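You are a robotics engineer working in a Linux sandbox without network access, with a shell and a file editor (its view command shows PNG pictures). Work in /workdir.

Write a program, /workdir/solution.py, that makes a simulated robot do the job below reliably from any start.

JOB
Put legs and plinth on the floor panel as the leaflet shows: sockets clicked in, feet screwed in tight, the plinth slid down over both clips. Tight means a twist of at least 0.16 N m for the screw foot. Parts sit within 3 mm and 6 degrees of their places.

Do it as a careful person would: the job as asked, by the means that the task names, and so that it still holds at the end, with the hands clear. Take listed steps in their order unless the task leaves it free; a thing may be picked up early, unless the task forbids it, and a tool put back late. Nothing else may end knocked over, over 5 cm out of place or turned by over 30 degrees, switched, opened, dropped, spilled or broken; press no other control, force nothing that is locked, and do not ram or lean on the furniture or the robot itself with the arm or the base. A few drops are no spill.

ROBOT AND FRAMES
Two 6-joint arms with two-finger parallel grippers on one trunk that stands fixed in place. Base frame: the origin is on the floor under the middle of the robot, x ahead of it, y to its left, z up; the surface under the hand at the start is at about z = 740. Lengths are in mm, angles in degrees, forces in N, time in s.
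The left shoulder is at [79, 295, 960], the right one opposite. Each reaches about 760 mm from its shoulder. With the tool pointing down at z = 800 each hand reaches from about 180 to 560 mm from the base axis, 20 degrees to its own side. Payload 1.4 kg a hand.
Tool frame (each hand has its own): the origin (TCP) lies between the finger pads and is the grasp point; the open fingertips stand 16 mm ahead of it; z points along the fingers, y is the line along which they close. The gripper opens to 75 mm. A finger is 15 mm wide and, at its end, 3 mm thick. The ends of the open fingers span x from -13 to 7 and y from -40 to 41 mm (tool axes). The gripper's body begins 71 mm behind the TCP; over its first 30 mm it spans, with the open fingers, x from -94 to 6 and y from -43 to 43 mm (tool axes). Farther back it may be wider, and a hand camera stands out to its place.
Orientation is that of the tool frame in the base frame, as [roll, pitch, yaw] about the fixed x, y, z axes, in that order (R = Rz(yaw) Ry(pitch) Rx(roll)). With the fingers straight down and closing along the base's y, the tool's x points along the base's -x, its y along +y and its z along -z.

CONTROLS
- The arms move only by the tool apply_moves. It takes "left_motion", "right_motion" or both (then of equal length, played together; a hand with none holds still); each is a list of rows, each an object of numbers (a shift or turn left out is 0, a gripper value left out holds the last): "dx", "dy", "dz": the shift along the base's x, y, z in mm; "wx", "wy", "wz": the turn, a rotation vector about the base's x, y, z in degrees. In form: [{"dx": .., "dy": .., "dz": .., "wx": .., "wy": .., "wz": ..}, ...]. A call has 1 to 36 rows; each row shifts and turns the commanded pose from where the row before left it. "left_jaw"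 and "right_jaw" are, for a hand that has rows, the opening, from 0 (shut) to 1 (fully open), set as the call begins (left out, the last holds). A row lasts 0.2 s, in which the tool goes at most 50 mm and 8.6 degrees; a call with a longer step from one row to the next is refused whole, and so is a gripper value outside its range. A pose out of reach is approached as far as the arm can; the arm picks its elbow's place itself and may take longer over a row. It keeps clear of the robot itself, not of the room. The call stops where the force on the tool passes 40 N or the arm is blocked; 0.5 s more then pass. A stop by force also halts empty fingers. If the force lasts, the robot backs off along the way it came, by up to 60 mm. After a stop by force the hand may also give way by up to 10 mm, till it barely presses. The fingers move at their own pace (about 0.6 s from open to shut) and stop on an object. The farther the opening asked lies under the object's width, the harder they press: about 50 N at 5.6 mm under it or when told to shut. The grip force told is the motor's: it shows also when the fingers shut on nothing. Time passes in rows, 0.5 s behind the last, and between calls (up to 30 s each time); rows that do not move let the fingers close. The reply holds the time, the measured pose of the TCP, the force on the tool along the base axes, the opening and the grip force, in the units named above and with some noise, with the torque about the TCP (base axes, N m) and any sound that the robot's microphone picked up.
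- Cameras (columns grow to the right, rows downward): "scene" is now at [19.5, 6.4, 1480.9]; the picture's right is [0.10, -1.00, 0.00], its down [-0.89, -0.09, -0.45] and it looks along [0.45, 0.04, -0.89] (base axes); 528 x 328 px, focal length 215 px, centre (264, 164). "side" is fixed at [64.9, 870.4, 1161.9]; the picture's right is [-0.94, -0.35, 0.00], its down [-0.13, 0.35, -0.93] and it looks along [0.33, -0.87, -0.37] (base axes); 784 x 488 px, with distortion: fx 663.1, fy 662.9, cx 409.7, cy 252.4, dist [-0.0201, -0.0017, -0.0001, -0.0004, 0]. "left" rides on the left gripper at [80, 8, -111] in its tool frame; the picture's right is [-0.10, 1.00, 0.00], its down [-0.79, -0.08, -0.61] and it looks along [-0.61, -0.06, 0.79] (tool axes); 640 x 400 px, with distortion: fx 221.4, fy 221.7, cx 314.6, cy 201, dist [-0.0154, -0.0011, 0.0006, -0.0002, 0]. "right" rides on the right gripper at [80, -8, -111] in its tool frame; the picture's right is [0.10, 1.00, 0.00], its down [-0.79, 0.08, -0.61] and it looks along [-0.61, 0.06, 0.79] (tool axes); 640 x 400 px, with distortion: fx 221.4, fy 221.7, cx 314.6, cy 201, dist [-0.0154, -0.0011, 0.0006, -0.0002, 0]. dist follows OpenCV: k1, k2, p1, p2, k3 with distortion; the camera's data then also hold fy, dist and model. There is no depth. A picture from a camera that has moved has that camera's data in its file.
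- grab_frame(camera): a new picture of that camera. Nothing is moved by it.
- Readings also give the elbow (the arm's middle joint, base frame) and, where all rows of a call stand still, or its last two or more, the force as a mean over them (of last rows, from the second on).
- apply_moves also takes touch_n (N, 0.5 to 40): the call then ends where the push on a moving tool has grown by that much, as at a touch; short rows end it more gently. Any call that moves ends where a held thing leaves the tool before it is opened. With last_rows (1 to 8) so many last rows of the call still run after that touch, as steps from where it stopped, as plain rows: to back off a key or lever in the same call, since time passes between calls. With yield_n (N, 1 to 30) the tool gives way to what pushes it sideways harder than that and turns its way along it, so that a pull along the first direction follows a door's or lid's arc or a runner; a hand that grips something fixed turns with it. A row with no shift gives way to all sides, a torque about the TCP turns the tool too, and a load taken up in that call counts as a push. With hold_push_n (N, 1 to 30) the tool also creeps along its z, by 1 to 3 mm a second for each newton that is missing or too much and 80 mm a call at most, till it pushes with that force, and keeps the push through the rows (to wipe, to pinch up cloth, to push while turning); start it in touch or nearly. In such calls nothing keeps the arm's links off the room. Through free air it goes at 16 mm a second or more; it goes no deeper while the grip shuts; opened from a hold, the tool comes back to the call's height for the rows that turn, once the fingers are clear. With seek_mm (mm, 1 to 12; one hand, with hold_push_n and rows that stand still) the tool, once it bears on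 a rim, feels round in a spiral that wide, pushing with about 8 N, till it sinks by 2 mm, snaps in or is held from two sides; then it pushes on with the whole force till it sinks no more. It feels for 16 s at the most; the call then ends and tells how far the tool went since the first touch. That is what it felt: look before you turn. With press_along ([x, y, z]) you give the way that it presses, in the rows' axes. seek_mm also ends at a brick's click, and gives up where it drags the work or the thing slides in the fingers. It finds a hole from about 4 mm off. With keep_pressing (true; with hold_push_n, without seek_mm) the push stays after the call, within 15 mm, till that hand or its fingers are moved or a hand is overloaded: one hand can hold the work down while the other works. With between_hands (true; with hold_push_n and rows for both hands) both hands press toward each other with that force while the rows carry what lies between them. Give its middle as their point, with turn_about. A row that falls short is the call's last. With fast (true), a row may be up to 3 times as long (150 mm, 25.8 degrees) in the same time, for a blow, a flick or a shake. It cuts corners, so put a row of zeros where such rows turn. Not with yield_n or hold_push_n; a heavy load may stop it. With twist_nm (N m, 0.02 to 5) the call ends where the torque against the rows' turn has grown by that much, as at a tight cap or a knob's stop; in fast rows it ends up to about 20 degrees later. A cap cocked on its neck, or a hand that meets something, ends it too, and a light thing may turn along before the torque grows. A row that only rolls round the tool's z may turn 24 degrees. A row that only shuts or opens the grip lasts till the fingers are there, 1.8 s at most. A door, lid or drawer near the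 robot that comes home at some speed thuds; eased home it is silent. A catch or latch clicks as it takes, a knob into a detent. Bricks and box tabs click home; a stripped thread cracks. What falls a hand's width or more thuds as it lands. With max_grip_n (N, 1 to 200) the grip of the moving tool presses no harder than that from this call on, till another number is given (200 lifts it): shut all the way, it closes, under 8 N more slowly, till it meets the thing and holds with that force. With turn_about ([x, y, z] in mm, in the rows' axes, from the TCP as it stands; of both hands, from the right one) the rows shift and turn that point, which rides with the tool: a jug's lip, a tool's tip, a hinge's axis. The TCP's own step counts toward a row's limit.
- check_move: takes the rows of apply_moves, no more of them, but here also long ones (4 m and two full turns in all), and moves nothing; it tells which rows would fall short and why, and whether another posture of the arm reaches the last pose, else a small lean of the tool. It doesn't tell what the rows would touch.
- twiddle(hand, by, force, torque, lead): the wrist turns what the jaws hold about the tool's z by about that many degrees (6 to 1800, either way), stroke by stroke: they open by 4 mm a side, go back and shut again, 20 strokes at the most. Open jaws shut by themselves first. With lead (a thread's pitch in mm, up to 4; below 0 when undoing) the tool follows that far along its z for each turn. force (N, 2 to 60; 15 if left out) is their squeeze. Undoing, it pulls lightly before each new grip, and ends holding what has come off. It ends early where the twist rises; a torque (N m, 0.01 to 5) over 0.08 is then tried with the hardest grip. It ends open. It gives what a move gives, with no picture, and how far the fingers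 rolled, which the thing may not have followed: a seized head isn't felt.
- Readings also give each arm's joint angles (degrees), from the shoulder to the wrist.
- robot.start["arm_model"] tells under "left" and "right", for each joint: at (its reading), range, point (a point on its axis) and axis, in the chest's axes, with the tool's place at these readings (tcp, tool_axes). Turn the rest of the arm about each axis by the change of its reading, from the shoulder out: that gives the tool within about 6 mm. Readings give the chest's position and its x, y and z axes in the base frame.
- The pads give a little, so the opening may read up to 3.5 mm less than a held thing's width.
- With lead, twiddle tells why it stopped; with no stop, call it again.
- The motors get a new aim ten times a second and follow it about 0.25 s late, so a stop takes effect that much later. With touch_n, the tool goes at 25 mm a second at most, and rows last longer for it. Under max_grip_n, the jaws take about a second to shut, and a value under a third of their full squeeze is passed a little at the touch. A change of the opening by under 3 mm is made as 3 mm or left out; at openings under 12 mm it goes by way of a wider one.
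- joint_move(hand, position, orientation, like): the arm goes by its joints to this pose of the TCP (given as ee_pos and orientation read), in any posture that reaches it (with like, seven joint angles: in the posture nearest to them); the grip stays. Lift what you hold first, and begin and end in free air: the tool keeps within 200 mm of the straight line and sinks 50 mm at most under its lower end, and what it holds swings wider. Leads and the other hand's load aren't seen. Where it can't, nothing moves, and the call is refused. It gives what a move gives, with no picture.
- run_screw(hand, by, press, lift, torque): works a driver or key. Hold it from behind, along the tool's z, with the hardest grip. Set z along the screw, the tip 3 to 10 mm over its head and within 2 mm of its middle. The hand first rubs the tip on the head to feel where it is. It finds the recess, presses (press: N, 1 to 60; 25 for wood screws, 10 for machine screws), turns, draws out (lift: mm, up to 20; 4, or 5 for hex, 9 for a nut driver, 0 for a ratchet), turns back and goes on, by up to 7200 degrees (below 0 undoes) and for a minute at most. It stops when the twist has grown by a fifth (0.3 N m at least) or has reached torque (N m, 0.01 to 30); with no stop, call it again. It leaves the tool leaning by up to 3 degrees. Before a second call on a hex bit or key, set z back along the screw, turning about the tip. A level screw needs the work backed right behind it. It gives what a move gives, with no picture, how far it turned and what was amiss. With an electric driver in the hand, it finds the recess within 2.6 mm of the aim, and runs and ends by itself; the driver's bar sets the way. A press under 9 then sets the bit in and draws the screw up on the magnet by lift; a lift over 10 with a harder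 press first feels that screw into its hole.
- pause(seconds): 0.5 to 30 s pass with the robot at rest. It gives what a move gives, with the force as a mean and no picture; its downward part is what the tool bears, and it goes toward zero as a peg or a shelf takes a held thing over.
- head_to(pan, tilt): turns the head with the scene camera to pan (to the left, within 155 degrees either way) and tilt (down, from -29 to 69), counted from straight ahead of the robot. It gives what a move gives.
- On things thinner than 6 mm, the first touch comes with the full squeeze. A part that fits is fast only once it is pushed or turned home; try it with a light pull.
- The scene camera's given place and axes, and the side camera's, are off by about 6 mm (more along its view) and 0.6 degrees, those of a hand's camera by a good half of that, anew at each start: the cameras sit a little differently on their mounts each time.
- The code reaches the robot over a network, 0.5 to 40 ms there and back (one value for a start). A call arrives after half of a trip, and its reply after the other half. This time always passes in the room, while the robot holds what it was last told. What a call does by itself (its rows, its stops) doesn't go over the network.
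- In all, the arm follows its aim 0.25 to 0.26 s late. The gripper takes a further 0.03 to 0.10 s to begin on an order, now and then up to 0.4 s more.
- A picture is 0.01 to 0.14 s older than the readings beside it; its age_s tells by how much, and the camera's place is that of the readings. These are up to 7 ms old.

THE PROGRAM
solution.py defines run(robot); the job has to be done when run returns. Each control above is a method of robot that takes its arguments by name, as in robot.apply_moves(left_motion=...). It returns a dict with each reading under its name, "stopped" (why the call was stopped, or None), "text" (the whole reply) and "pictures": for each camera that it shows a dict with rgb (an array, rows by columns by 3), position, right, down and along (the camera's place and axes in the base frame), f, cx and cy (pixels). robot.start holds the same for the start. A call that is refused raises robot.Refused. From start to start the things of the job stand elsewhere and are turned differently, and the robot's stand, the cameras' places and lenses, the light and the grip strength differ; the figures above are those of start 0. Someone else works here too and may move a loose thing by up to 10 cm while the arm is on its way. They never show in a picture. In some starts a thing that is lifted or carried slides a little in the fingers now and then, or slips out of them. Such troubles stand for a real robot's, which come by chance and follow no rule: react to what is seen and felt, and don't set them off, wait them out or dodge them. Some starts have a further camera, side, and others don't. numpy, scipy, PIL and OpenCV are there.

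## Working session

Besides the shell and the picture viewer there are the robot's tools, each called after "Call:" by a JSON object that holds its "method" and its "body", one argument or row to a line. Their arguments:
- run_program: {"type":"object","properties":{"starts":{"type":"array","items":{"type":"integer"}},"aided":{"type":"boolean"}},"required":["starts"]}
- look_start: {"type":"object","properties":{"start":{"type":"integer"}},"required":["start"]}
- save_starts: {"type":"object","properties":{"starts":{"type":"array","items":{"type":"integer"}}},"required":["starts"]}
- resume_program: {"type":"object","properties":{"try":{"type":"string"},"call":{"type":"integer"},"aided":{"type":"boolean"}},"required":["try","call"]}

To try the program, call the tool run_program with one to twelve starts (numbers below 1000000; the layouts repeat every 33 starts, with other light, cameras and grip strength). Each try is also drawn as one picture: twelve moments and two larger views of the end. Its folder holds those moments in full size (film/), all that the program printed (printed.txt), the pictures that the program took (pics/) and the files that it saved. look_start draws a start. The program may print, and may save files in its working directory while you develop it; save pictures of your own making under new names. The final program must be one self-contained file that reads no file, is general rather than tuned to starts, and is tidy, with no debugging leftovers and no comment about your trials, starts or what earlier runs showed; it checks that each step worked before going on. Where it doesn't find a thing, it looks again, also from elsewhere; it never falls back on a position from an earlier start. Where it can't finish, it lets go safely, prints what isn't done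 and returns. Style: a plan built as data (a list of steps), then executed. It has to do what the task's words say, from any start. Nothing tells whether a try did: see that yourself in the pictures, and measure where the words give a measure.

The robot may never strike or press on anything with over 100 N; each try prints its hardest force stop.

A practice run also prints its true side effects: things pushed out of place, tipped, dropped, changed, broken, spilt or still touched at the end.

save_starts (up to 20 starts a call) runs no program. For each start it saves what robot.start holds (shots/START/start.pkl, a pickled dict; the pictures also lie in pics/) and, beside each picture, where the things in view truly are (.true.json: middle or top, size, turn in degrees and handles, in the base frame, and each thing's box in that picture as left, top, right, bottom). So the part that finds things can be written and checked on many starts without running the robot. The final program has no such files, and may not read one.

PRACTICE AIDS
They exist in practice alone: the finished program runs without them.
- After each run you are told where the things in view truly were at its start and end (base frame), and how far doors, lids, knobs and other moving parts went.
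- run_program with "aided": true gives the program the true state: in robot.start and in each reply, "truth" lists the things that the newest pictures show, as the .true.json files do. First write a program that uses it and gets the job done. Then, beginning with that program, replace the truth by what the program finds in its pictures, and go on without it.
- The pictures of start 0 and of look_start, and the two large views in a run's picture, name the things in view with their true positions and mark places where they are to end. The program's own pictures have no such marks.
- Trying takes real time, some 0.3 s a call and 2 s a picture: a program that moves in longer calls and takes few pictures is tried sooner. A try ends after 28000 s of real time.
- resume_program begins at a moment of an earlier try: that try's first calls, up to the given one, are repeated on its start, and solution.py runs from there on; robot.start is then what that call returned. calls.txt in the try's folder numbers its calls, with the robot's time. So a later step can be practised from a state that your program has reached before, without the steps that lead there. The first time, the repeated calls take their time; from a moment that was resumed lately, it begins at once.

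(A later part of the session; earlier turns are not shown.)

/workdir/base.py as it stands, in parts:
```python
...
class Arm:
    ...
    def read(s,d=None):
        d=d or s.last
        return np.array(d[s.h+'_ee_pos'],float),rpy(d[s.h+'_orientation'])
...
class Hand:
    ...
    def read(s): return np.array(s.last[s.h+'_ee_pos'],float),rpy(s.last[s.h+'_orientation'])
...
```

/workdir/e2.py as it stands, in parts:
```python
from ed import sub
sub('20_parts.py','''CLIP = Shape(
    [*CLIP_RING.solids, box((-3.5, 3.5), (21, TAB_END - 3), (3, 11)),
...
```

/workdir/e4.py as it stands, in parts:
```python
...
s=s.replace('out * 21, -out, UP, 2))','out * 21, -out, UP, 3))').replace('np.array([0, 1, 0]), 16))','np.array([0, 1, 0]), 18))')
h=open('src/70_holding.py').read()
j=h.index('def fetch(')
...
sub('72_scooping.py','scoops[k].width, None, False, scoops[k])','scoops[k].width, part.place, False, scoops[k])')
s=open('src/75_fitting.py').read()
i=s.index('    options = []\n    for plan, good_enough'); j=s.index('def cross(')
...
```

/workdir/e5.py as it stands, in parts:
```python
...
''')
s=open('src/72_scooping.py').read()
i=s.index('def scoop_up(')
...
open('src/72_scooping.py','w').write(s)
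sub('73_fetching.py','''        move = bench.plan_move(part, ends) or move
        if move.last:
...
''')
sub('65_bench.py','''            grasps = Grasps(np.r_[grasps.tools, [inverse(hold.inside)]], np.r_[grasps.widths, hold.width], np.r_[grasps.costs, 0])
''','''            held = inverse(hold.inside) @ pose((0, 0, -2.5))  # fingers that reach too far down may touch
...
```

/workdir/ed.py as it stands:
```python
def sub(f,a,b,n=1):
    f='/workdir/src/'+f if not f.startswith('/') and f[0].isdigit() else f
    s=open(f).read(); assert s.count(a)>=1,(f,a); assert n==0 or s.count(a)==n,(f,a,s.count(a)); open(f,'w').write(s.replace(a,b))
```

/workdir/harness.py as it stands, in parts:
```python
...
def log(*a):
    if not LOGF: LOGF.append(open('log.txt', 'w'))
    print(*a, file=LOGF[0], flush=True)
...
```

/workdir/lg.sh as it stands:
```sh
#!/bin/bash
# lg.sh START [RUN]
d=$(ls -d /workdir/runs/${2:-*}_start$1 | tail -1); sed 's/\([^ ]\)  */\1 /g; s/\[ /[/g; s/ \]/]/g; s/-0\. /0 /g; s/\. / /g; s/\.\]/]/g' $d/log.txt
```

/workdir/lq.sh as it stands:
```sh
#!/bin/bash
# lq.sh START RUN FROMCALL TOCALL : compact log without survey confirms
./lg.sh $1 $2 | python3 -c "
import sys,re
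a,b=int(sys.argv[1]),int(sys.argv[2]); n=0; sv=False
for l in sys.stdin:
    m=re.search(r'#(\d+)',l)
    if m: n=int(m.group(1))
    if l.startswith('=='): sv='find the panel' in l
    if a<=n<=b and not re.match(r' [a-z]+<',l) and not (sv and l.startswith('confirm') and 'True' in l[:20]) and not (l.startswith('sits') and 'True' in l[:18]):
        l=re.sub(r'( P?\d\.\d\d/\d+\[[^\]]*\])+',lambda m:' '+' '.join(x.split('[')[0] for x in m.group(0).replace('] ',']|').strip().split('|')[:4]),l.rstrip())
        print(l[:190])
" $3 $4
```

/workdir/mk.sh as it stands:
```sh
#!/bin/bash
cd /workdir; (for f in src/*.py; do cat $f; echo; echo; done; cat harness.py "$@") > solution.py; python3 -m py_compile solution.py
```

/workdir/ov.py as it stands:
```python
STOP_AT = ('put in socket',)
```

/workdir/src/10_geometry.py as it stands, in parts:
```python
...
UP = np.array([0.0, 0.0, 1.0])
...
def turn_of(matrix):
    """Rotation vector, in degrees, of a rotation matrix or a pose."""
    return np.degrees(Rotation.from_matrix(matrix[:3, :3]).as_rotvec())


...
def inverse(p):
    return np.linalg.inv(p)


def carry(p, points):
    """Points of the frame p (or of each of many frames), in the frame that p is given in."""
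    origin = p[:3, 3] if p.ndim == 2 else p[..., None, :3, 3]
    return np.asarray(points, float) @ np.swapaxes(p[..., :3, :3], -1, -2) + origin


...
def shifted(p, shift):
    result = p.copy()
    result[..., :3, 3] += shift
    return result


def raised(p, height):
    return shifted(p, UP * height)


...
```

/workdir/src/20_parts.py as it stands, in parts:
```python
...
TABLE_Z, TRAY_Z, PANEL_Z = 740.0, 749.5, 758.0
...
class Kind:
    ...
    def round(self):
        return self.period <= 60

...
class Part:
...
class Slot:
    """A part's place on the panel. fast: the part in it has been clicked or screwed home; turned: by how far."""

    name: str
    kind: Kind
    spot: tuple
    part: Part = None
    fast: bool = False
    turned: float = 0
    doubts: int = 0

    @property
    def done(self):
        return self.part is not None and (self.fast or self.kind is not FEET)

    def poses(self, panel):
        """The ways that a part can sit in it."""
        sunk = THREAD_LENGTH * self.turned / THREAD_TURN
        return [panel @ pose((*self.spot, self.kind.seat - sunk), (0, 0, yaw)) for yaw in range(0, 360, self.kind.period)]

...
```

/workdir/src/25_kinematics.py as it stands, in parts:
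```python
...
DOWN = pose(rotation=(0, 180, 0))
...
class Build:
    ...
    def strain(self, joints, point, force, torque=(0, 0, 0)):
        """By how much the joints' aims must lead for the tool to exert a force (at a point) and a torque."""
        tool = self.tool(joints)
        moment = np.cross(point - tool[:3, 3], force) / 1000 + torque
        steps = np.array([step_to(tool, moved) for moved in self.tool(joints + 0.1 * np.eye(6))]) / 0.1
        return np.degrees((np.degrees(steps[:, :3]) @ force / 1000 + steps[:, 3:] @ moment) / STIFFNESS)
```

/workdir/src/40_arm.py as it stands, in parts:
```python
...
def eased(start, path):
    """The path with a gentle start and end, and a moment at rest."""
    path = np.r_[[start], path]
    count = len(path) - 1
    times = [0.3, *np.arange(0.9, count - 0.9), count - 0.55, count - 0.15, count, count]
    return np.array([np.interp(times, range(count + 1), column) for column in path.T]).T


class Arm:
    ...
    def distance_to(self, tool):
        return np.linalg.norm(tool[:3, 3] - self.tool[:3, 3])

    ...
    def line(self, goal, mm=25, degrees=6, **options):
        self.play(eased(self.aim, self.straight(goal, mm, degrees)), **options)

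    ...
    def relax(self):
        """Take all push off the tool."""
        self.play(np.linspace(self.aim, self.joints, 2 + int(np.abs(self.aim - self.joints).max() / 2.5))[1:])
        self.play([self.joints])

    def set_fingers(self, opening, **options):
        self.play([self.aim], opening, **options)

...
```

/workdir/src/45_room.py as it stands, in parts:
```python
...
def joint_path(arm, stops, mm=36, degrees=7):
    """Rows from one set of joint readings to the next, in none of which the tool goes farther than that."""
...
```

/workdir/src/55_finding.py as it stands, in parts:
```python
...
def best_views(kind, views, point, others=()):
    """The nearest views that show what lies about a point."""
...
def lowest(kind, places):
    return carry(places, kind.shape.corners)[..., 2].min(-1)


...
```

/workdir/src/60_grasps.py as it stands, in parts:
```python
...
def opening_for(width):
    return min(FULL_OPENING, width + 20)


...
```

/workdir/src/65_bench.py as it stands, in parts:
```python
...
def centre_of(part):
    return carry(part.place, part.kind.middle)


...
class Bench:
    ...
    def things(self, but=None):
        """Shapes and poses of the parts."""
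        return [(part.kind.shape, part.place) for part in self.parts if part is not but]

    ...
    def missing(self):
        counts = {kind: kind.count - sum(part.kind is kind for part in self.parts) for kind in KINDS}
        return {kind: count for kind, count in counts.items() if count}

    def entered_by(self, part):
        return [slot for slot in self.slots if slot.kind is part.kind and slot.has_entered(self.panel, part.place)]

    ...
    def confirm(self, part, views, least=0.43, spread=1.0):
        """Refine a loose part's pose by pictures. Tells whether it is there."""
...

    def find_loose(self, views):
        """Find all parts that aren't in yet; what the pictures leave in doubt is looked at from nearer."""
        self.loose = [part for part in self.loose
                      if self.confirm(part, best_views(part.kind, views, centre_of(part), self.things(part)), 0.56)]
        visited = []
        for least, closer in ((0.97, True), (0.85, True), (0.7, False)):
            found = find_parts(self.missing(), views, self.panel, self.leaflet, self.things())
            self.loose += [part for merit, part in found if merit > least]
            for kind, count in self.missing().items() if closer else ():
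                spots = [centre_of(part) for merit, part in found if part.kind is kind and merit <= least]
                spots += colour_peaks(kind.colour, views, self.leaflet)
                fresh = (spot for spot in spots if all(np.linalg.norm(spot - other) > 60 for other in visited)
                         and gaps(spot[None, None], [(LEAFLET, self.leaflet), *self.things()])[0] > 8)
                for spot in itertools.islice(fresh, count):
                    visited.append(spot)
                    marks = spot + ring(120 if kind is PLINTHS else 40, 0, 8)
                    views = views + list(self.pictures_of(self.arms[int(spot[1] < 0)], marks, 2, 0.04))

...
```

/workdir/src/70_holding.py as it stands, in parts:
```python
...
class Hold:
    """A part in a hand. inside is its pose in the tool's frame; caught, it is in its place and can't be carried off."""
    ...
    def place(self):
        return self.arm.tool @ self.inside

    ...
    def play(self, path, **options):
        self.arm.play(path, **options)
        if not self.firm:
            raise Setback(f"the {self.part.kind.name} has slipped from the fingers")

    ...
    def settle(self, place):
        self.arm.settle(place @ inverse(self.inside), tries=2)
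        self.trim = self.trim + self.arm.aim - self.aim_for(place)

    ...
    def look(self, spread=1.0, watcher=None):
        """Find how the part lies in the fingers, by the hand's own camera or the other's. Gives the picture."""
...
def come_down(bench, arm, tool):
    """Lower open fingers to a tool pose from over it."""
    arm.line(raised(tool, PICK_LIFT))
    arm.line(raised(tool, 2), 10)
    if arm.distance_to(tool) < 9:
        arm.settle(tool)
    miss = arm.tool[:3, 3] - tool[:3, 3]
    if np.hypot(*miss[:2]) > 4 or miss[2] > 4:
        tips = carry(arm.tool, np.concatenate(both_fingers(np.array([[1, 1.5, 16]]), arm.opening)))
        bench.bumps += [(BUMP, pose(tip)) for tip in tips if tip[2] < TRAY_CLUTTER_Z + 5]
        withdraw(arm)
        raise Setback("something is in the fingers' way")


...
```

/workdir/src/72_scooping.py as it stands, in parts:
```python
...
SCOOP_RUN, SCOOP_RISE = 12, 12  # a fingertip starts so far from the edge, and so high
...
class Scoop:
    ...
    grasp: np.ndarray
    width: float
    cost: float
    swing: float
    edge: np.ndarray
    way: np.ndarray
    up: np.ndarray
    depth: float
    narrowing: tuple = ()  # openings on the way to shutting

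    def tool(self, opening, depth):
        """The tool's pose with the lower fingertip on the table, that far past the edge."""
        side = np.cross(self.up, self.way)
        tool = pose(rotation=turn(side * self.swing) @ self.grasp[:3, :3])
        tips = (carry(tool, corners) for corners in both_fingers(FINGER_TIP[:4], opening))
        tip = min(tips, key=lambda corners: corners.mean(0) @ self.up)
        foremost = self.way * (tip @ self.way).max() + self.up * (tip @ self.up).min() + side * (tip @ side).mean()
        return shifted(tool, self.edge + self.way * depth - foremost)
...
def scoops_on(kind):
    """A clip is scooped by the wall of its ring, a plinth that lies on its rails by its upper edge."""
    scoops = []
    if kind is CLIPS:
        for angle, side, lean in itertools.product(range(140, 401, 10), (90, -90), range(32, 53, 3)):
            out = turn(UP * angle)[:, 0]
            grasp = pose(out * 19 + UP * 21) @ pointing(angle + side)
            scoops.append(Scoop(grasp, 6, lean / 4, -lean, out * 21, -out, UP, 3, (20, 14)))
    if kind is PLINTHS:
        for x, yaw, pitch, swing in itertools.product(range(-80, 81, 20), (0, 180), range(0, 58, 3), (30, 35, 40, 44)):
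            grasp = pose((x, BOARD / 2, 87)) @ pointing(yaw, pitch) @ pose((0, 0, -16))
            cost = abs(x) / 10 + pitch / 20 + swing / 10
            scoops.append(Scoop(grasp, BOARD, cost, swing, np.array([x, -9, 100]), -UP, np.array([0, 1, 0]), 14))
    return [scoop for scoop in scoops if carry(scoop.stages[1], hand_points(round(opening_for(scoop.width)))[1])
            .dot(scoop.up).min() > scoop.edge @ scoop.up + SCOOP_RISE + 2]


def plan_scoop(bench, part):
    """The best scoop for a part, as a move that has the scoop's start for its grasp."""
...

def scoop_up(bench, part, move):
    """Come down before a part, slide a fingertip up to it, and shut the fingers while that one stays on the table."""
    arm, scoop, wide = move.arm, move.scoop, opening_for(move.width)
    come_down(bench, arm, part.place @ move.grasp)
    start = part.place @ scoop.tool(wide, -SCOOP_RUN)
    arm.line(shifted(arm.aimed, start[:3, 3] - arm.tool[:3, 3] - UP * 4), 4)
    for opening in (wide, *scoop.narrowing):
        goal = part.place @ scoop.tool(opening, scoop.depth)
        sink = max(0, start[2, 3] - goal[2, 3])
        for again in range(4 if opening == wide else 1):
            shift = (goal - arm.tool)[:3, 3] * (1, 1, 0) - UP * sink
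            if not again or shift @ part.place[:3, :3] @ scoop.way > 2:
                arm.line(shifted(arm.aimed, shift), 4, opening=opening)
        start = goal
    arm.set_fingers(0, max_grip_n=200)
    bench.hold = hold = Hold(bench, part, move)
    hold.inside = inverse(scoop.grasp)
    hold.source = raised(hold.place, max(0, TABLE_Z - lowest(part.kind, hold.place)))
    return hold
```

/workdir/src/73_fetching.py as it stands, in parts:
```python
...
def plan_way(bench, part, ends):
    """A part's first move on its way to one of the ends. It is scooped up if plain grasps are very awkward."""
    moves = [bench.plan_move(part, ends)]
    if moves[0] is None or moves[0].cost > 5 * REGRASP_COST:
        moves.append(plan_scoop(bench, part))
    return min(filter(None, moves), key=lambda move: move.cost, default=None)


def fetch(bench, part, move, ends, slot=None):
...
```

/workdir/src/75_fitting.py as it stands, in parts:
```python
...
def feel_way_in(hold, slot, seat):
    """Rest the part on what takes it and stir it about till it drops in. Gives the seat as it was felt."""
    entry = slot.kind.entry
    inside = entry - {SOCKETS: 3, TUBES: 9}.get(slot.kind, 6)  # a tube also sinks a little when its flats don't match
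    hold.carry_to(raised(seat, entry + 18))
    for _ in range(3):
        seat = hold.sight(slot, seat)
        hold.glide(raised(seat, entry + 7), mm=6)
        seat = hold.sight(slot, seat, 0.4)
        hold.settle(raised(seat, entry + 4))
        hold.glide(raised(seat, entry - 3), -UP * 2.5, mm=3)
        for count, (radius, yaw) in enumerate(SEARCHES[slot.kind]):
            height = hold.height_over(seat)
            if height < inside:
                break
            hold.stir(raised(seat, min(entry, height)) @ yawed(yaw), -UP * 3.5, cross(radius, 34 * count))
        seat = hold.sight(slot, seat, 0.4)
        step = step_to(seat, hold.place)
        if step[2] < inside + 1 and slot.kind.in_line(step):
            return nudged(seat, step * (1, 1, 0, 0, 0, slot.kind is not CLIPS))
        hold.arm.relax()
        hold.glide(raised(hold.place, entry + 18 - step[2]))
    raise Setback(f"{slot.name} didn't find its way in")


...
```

```bash
cd /workdir && python3 - <<'E'
from ed import sub
import re
s=open('src/72_scooping.py').read()
i=s.index('def scoop_up')
s=s[:i]+'''def lean_on_table(arm, force):
    """Let the fingertips bear on what is under them."""
    aim = arm.joints + arm.build.strain(arm.joints, carry(arm.tool, (0, 0, 16)), -UP * force)
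    arm.play(eased(arm.aim, joint_path(arm, [arm.aim, aim], 6, 3)))


def scoop_up(bench, part, move):
    """Come down before a part, slide a fingertip up to it, and shut the fingers while that one stays on the table."""
    arm, scoop = move.arm, move.scoop
    come_down(bench, arm, part.place @ move.grasp)
    start, goal = (part.place @ scoop.tool(opening_for(move.width), depth) for depth in (-SCOOP_RUN, scoop.depth))
    arm.line(shifted(arm.aimed, (start - arm.tool)[:3, 3]), 4)
    lean_on_table(arm, 3)
    lean_on_table(arm, 0)
    for _ in range(5):
        shift = (goal - arm.tool)[:3, 3] * (1, 1, 0)
        if shift @ part.place[:3, :3] @ scoop.way < 2:
            break
        arm.line(shifted(arm.aimed, shift), 4)
    lean_on_table(arm, 4)
    arm.set_fingers(0, max_grip_n=7)
    arm.set_fingers(0, max_grip_n=200)
    arm.relax()
    bench.hold = hold = Hold(bench, part, move)
    hold.inside = inverse(scoop.grasp)
    hold.source = raised(hold.place, max(0, TABLE_Z - lowest(part.kind, hold.place)))
    return hold
'''
s=s.replace("    narrowing: tuple = ()  # openings on the way to shutting\n","").replace("-out, UP, 3, (20, 14)))","-out, UP, 6))")
open('src/72_scooping.py','w').write(s)
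sub('70_holding.py', """    if arm.distance_to(tool) < 9:
        arm.settle(tool)
""", """    arm.settle(tool)
""")
sub('73_fetching.py', """        moves.append(plan_scoop(bench, part))
""", """        moves.append(plan_scoop(bench, part))
    if not any(moves):
        bench.bumps.clear()
""")
sub('65_bench.py', """        visited = []
        for least""", """        self.find_dropped_in(views)
        visited = []
        for least""")
sub('65_bench.py', """    def find_loose(self, views):
""", """    def find_dropped_in(self, views):
        \"\"\"A part that has left the fingers over its place may have slid in by itself.\"\"\"
        for slot in self.slots:
            begun = slot.tried and not slot.part and not any(slot in self.entered_by(part) for part in self.loose)
            if begun and slot.kind in self.missing():
                part = Part(slot.kind, raised(slot.poses(self.panel)[0], slot.kind.entry - 4))
                if self.confirm(part, best_views(part.kind, views, centre_of(part), self.things()), 0.56):
                    self.loose.append(part)

    def find_loose(self, views):
""")
sub('20_parts.py', """    doubts: int = 0
""", """    tried: bool = False
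    doubts: int = 0
""")
sub('75_fitting.py', """    entry = slot.kind.entry
    inside =""", """    entry, slot.tried = slot.kind.entry, True
    inside =""")
E
cat > ovs.py <<'E'
def _tr(tag, arm):
    arm.look()
    c = [t for t in SPY[0].truth if t['name'].endswith(KN)]
    c = sorted(c, key=lambda t: np.linalg.norm(np.array(t['centre']) - arm.tool[:3, 3]))[:1]
    log('   ', tag, f'#{SPY[0].n}', 'tool', arm.tool[:3, 3], turn_of(arm.tool @ DOWN).round(), 'lead', (arm.aimed - arm.tool)[:3, 3], 'F', arm.force, 'o', arm.opening, [(t['centre'], t['yaw'], t['tilt']) for t in c])
KN = 'clip'
_lot = lean_on_table
def lean_on_table(arm, force):
    _tr('before', arm); _lot(arm, force); _tr(f'lean {force}', arm)
_su = scoop_up
def scoop_up(bench, part, move):
    h = _su(bench, part, move); _tr('shut', h.arm); return h
E
echo "RESUME=('039_start9',438); STOP_AT=('put in the plinth','find the')" > ov.py; ./mk.sh ovs.py ov.py; grep -n "^def confirm\|def best_views" -A12 src/55_finding.py | head -30
```

```text
76:def best_views(kind, views, point, others=()):
77-    """The nearest views that show what lies about a point."""
78-    reach, count = (90, 9) if kind is PLINTHS else (18, 5)
79-    around = point + prism(reach, -8, 8, 5)
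80-    merits = [np.mean(colour_at(view, "free", around)[1] * ~view.hidden(around, others)) ** 1.5
81-              / np.linalg.norm(view.camera[:3, 3] - point) for view in views]
82-    return [views[k] for k in np.argsort(merits)[::-1][:count] if merits[k] > 0]
83-
84-
85-def contour_score(kind, places, views, band):
86-    """For many poses: how well the kind's colour lies just inside the outline and not outside."""
87-    shape = kind.shape
88-    points, first, second = (a[::3] for a in (shape.points, shape.first, shape.second))
```

Call:
{"method": "resume_program", "body": {
  "try": "039_start9",
  "call": 438,
  "aided": true
}}

```text
start 9: the program ran to its end; ended at 1011 s after 77 calls; force stops 0; side effects: none; picture: runs/040_start9/film.png
truly, at the start (base frame, mm): floor panel middle [510.0, 50.0, 749.0], turned -90.0 degrees; leg tube middle [394.0, 438.0, 794.0], turned -90.0 degrees; plinth clip middle [760.0, -170.0, 747.0], turned 6.0 degrees; leg tube middle [474.0, 272.0, 795.0], turned -90.0 degrees; plinth clip middle [670.0, -266.0, 753.0], turned -17.0 degrees; leg tube middle [536.0, 184.0, 774.0], turned 180.0 degrees; leg tube middle [674.0, 309.0, 785.0], turned 65.0 degrees; short plinth middle [510.0, -353.0, 799.0], turned 0.0 degrees; leg socket middle [498.0, 448.0, 767.0], turned -176.0 degrees; leg socket middle [606.0, 458.0, 768.0], turned 76.0 degrees; leg socket middle [445.0, 358.0, 768.0], turned -90.0 degrees; leg socket middle [575.0, 358.0, 768.0], turned -90.0 degrees; screw foot middle [412.0, -145.0, 770.0], turned 7.0 degrees; screw foot middle [585.0, -244.0, 770.0], turned -151.0 degrees; screw foot middle [505.0, -173.0, 771.0], turned -90.0 degrees; screw foot middle [497.0, -288.0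, 770.0], turned 172.0 degrees
truly, at the end (base frame, mm): floor panel middle [401.0, 51.0, 749.0], turned -94.0 degrees; leg tube middle [489.0, 150.0, 809.0], turned -155.0 degrees; plinth clip middle [480.0, -61.0, 791.0], turned 88.0 degrees; leg tube middle [473.0, -60.0, 809.0], turned -155.0 degrees; plinth clip middle [496.0, 149.0, 791.0], turned 86.0 degrees; leg tube middle [293.0, -46.0, 809.0], turned 87.0 degrees; leg tube middle [310.0, 164.0, 809.0], turned 25.0 degrees; short plinth middle [510.0, -353.0, 799.0], turned 0.0 degrees; leg socket middle [472.0, -60.0, 766.0], turned 86.0 degrees; leg socket middle [489.0, 149.0, 766.0], turned 86.0 degrees; leg socket middle [293.0, -46.0, 766.0], turned -94.0 degrees; leg socket middle [310.0, 164.0, 766.0], turned -94.0 degrees; screw foot middle [412.0, -145.0, 770.0], turned 7.0 degrees; screw foot middle [585.0, -244.0, 770.0], turned -151.0 degrees; screw foot middle [505.0, -173.0, 771.0], turned -90.0 degrees; screw foot middle [497.0, -288.0, 770.0], turned 172.0 degrees
```

```bash
cd /workdir && ./lg.sh 9 040 | cut -c1-230
```

```text
== put in clip 2 #438 t=0 real=916
put_in( clip 2 ) #438
 plan_move #438 None
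 plan_move #438 None
 plan_scoop #438 Scoop(33.5 right swing -50 edge [20 7 0] [0 0 -70])
 choose_part #438 clip<[758.4 -164.8 740.9] y-175 t7> Scoop(33.5 right swing -50 edge [20 7 0] [0 0 -70])
 confirm #441 True clip<[763 -164.8 739.1] y-174 t2> 0.69/141[5 0 -2 0 -5 0] 0.72/141[1 1 -1 0 -1 0] 0.60/132[0 0 -1 0 -1 2] 0.62/126[1 0 -1 0 -1 1] TRUE d[4 -3 -1] y6 t0
 scoop_up( clip<[763 -164.8 739.1] y-174 t2> Scoop(33.5 right swing -50 edge [20 7 0] [0 0 -70]) ) #441
    before #446 tool [731.6 -179.9 766.7] [-30 -49 107] lead [-2.5 0.9 -6.9] F [0.4 0.6 1.3] o 25.9 [([760.0, -170.0, 747.0], 6.0, 0)]
    lean 3 #448 tool [729.4 -181.4 761] [-29 -48 107] lead [-17.1 -2.1 -27.5] F [2.5 0.1 1.2] o 25.9 [([760.0, -170.0, 747.0], 6.0, 0)]
    before #449 tool [729.3 -181.4 760.9] [-29 -48 107] lead [-17 -2.1 -27.4] F [2.5 0.1 1.2] o 25.9 [([760.0, -170.0, 747.0], 6.0, 0)]
    lean 0 #451 tool [730.2 -181.8 762.3] [-29 -48 108] lead [-0.9 0.4 -1.4] F [-0.1 -0.1 0.2] o 25.9 [([760.0, -170.0, 747.0], 6.0, 0)]
    before #453 tool [748.1 -173.5 765.5] [-29 -48 108] lead [-2.7 1.8 -4.5] F [0 -0.2 -0.2] o 25.9 [([764.0, -168.0, 747.0], 2.0, 0)]
    lean 4 #455 tool [745.1 -174.6 760.3] [-29 -47 108] lead [-23.2 -3.8 -39.8] F [0.1 0.2 4.2] o 25.9 [([764.0, -168.0, 747.0], 2.0, 0)]
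    shut #460 tool [744.9 -173.2 759.1] [-27 -46 108] lead [-1.6 -1.2 -1.6] F [-5.6 -1.6 1.9] o 4.1 [([762.0, -170.0, 761.0], -12.0, 50)]
 lift_off #462 0.08/155[-1 1 1 0 0 -2] 0.57/160[0 0 0 0 0 0] 0.66/102[0 0 0 0 0 0] 0.68/101[0 0 0 0 0 0] TRUE d[5 -1 -1] y-12 t50
 plan_move #462 Move(18.7 right w6 at goal [6 -13 20] <[326.7 56.2 758] y86 t0> rest)
 set_down( <[326.7 56.2 758] y86 t0> ) #462
  confirm #473 True clip<[324.2 52.3 756.3] y83 t0> 0.78/167[-2 -1 -1 1 0 -2] 0.78/166[0 0 0 0 0 0] 0.63/152[0 0 0 0 0 -1] 0.63/154[0 0 0 0 0 -3] TRUE d[5 -1 -2] y-96 t0
 plan_move #473 Move(11.4 right w42 at goal [-29 12 133] <[475.1 -60.6 784] y-94 t0> last)
 confirm #475 True clip<[325.7 52 756.3] y83 t1> 0.80/128[2 0 0 0 1 0] 0.80/129[0 0 0 0 0 0] 0.59/132[0 0 0 0 0 0] 0.59/131[0 0 0 0 0 0] TRUE d[7 -1 -2] y-96 t0
 take #480 o40.0 e[-1 1.1 -0.1 0.3 0 -0.1] tool [11 25 -46] (9s)
 lift_off #482 0.35/166[-2 1 0 4 5 1] 0.70/159[0 0 0 0 0 0] 0.69/115[0 0 0 0 0 0] 0.68/117[0 0 0 0 0 0] TRUE d[5 1 -1] y-96 t0
 plan_move #482 Move(4.9 right w42 at goal [-32 13 132] <[475.1 -60.6 784] y-94 t0> last)
 sight #485 0.73/160[0 0 0 0 0 0] 0.75/115[0 0 0 0 0 0] 0.74/118[0 0 0 0 0 0] P0.76/278[3 0 0 0 0 0] e[1.2 1.8 93.5 0.3 -0.6 -0] F[0.8 0.1 0.3]
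 sight #487 0.49/157[1 -1 -1 -3 -2 1] 0.49/161[1 -1 3 -3 -2 1] 0.43/161[1 -2 5 -4 -3 2] P0.73/284[0 0 0 0 0 0] e[1.2 1.8 82.1 0.3 -0.2 -0] F[0.5 0.6 1]
 stir #490 6 e[-0.1 -0.5 -1.5 -0.3 -0.1 0.2] F[-1.5 -1.9 1.9] (11s)
 sight #491 0.48/128[1 -2 0 -3 -2 2] 0.45/113[1 -2 2 -3 -3 2] 0.42/114[2 -1 1 -6 -6 0] P0.70/301[-1 0 -1 0 0 0] e[2 -0.6 65.4 -0.5 -0.5 0.3] F[-1.5 -1.9 1.9]
 sight #495 0.80/159[0 0 0 0 0 0] 0.86/115[0 0 0 0 0 0] 0.84/117[0 0 0 0 0 0] P0.73/283[1 0 1 0 0 0] e[1.9 0.4 81.7 -1.5 0.3 0.2] F[1.1 0.2 -1.1]
 sight #497 0.52/164[1 -2 -1 -3 -2 2] 0.51/154[1 -2 4 -3 -2 2] 0.42/122[1 -2 -1 -3 -2 2] P0.71/303[0 0 0 0 0 0] e[-0.2 0.7 72.1 -0.3 0.4 0.2] F[1.2 -0.6 -0.4]
 stir #501 6 e[-1 -0.8 -1 0 0.3 0.3] F[-0.9 -0.3 1.6] (11s)
 stir #502 8 e[-4.1 -1.6 -8.4 0.4 1.7 0.2] F[-1.3 -1.1 0.9] (10s)
 sight #503 0.51/114[1 -1 0 -3 -2 2] 0.45/97[1 -1 1 -2 -2 0] 0.45/80[-1 2 -2 1 1 -2] P0.69/319[-1 1 0 0 0 0] e[-1.9 -3.3 57.2 0.5 1.8 0.2] F[-1.3 -1.1 0.9]
 stir #506 5 e[3.8 2.3 12.9 0.7 -1.8 0.3] F[-1.2 0 3] (11s)
 stir #507 8 e[-0.9 0.9 -10.3 1.2 0.6 0.1] F[0.6 -0.8 -1.1] (10s)
 stir #508 8 e[-0.1 1.7 -7.1 1.3 0.5 0.2] F[0.6 -1.5 -0.1] (13s)
 work_down #508 True e[-0.1 1.7 1.6 1.3 0.5 0.2] F[0.6 -1.5 -0.1] (47s)
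 sight #509 0.57/62[1 -1 1 -1 -1 1] 0.60/44[0 0 0 -2 -2 0] 0.51/40[0 0 0 1 1 1] P0.66/382[-1 -1 0 0 0 0] e[-0.6 -0.5 0.6 2.3 1.1 0.9] F[0.6 -1.5 -0.1]
 sits #515 True clip 2 0.55/110[0 1 -1 -1 0 2] 0.55/109[0 0 0 -1 0 0] 0.64/50[0 -1 1 0 0 0] 0.64/51[0 0 1 0 0 0] TRUE d[4 -2 -1] y88 t0
== put in the plinth #515 t=1011.2 real=1159
END #515 t=1011.2 real=1159
```

```bash
cd /workdir && for s in 17 6 11; do echo "--- $s"; ./lq.sh $s 039 0 9999 | grep -i "scoop\|SETBACK\|== put in clip\|== put in the pl" | cut -c1-150 | head -14; done; ls runs | grep start20; echo "RESUME=('039_start10',462); STOP_AT=('put in the plinth','find the')" > ov.py; ./mk.sh ovs.py ov.py
```

```text
--- 17
== put in clip 1 #397 t=764.1 real=1120
 plan_scoop #397 Scoop(28.3 right swing -38 edge [16 13 0] [0 0 130])
== put in clip 2 #450 t=875.7 real=1296
 plan_scoop #450 Scoop(28.3 right swing -38 edge [16 13 0] [0 0 130])
 choose_part #450 clip<[713.5 -188.3 741.8] y142 t5> Scoop(28.3 right swing -38 edge [16 13 0] [0 0 130])
 scoop_up( clip<[718.4 -186 738.6] y145 t1> Scoop(28.3 right swing -38 edge [16 13 0] [0 0 130]) ) #453
SETBACK the right arm was stopped: stopped in row 9 (right hand): the held thing left the tool; the commanded pose is now the measured one
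== put in clip 2 #517 t=1021.3 real=1431
 plan_scoop #517 Scoop(33.0 right swing -50 edge [4 -21 0] [0 0 -170])
 choose_part #517 clip<[770.4 -164 744.1] y-80 t4> Scoop(33.0 right swing -50 edge [4 -21 0] [0 0 -170])
 scoop_up( clip<[773.1 -164.2 739.9] y-79 t1> Scoop(33.0 right swing -50 edge [4 -21 0] [0 0 -170]) ) #519
SETBACK the clip has slipped from the fingers
== put in clip 2 #578 t=1156.5 real=1552
 plan_scoop #578 None
--- 6
== put in clip 1 #407 t=778.3 real=1202
 plan_scoop #407 Scoop(26.7 right swing -32 edge [-11 -18 0] [0 0 150])
== put in clip 2 #454 t=875.7 real=1334
== put in the plinth #489 t=954.6 real=1525
--- 11
== put in clip 1 #312 t=591.8 real=913
SETBACK clip 1 doesn't sit as it should
== put in clip 1 #403 t=776.3 real=1160
SETBACK clip 1 doesn't sit as it should
== put in clip 1 #456 t=911.9 real=1419
== put in clip 2 #476 t=961.4 real=1517
SETBACK no clip was found
== put in clip 1 #514 t=1031.5 real=1601
SETBACK no clip was found
== put in clip 1 #552 t=1127.6 real=1685
SETBACK no clip was found
== put in clip 1 #590 t=1211.8 real=1761
SETBACK no clip was found
== put in clip 1 #628 t=1295.5 real=1829
008_start20
026_start20
035_start20
036_start20
037_start20
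```

Call:
{"method": "resume_program", "body": {
  "try": "039_start10",
  "call": 462,
  "aided": true
}}

```text
start 10: the program ran to its end; ended at 925 s after 24 calls; force stops 0; side effects: none; picture: runs/041_start10/film.png
truly, at the start (base frame, mm): floor panel middle [538.0, 44.0, 749.0], turned -178.0 degrees; leg tube middle [365.0, 355.0, 794.0], turned 114.0 degrees; plinth clip middle [723.0, -172.0, 747.0], turned -145.0 degrees; leg tube middle [452.0, 243.0, 794.0], turned 165.0 degrees; plinth clip middle [619.0, -243.0, 756.0], turned -31.0 degrees; leg tube middle [564.0, 320.0, 794.0], turned -171.0 degrees; leg tube middle [708.0, 263.0, 785.0], turned 129.0 degrees; short plinth middle [510.0, -353.0, 799.0], turned 0.0 degrees; leg socket middle [448.0, 492.0, 763.0], turned 46.0 degrees; leg socket middle [672.0, 455.0, 763.0], turned -131.0 degrees; leg socket middle [495.0, 383.0, 767.0], turned 21.0 degrees; leg socket middle [684.0, 348.0, 758.0], turned -15.0 degrees; screw foot middle [418.0, -173.0, 771.0], turned -90.0 degrees; screw foot middle [411.0, -291.0, 770.0], turned 164.0 degrees; screw foot middle [505.0, -173.0, 771.0], turned -90.0 degrees; screw foot middle [505.0, -260.0, 771.0], turned -90.0 degrees
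truly, at the end (base frame, mm): floor panel middle [422.0, 47.0, 749.0], turned -174.0 degrees; leg tube middle [325.0, -43.0, 809.0], turned 66.0 degrees; plinth clip middle [725.0, -108.0, 747.0], turned -149.0 degrees; leg tube middle [534.0, -23.0, 809.0], turned 126.0 degrees; plinth clip middle [535.0, -30.0, 791.0], turned 7.0 degrees; leg tube middle [517.0, 157.0, 809.0], turned -174.0 degrees; leg tube middle [307.0, 135.0, 810.0], turned 67.0 degrees; short plinth middle [510.0, -353.0, 799.0], turned 0.0 degrees; leg socket middle [307.0, 136.0, 767.0], turned 6.0 degrees; leg socket middle [516.0, 157.0, 766.0], turned -174.0 degrees; leg socket middle [325.0, -43.0, 766.0], turned -174.0 degrees; leg socket middle [534.0, -22.0, 766.0], turned -174.0 degrees; screw foot middle [418.0, -173.0, 771.0], turned -90.0 degrees; screw foot middle [411.0, -291.0, 770.0], turned 164.0 degrees; screw foot middle [505.0, -173.0, 771.0], turned -90.0 degrees; screw foot middle [505.0, -260.0, 771.0], turned -90.0 degrees
put in clip 2: the clip has slipped from the fingers
```

```bash
cd /workdir && ./lg.sh 10 041 | cut -c1-200 | head -24
```

```text
== put in clip 2 #462 t=0 real=880
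put_in( clip 2 ) #462
 plan_move #462 None
 plan_move #462 None
 plan_scoop #462 Scoop(30.2 right swing -41 edge [-16 13 0] [0 0 -130])
 choose_part #462 clip<[727.6 -173.8 739] y36 t4> Scoop(30.2 right swing -41 edge [-16 13 0] [0 0 -130])
 confirm #464 True clip<[727.8 -176.2 738.4] y35 t1> 0.80/143[0 -2 -1 1 -3 -1] 0.81/143[0 0 0 0 -1 0] 0.63/131[0 0 0 0 -1 -1] 0.64/128[0 0 0 0 -1 0] TRUE d[0 2 -1] y-145 t0
 scoop_up( clip<[727.8 -176.2 738.4] y35 t1> Scoop(30.2 right swing -41 edge [-16 13 0] [0 0 -130]) ) #464
    before #471 tool [695.1 -173.2 765.8] [30 -33 -91] lead [-0.4 0 -2.1] F [-0.2 0.2 1.4] o 26.4 [([725.0, -108.0, 747.0], -149.0, 0)]
    lean 3 #473 tool [693.4 -173.7 762.5] [30 -33 -91] lead [-17.3 -3.2 -24.9] F [0.2 -0.8 3.6] o 26.0 [([725.0, -108.0, 747.0], -149.0, 0)]
    before #474 tool [693.4 -173.7 762.5] [30 -33 -91] lead [-17.3 -3.2 -24.9] F [0.2 -0.8 3.6] o 26.0 [([725.0, -108.0, 747.0], -149.0, 0)]
    lean 0 #476 tool [694.4 -173.2 763.8] [30 -33 -91] lead [-0.9 -0.5 -1.3] F [1.2 0 0.3] o 26.4 [([725.0, -108.0, 747.0], -149.0, 0)]
    before #478 tool [712.2 -175.2 764.8] [30 -33 -91] lead [-0.8 -1.2 -2.2] F [-0.1 -0.2 -0.6] o 26.4 [([725.0, -108.0, 747.0], -149.0, 0)]
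    lean 4 #480 tool [710.6 -174.8 761.9] [30 -33 -91] lead [-24 -5.2 -35.6] F [0.3 0.6 3.8] o 26.0 [([725.0, -108.0, 747.0], -149.0, 0)]
    shut #485 tool [704.7 -175.6 756.1] [28 -31 -91] lead [0.3 -0.9 -0.3] F [-0.9 -0.2 0.3] o 0.0 [([725.0, -108.0, 747.0], -149.0, 0)]
SETBACK the clip has slipped from the fingers
== find the panel and the parts #486 t=924.7 real=906
END #486 t=924.7 real=906
```

```bash
cd /workdir && ./mk.sh
```

```text
(no output)
```

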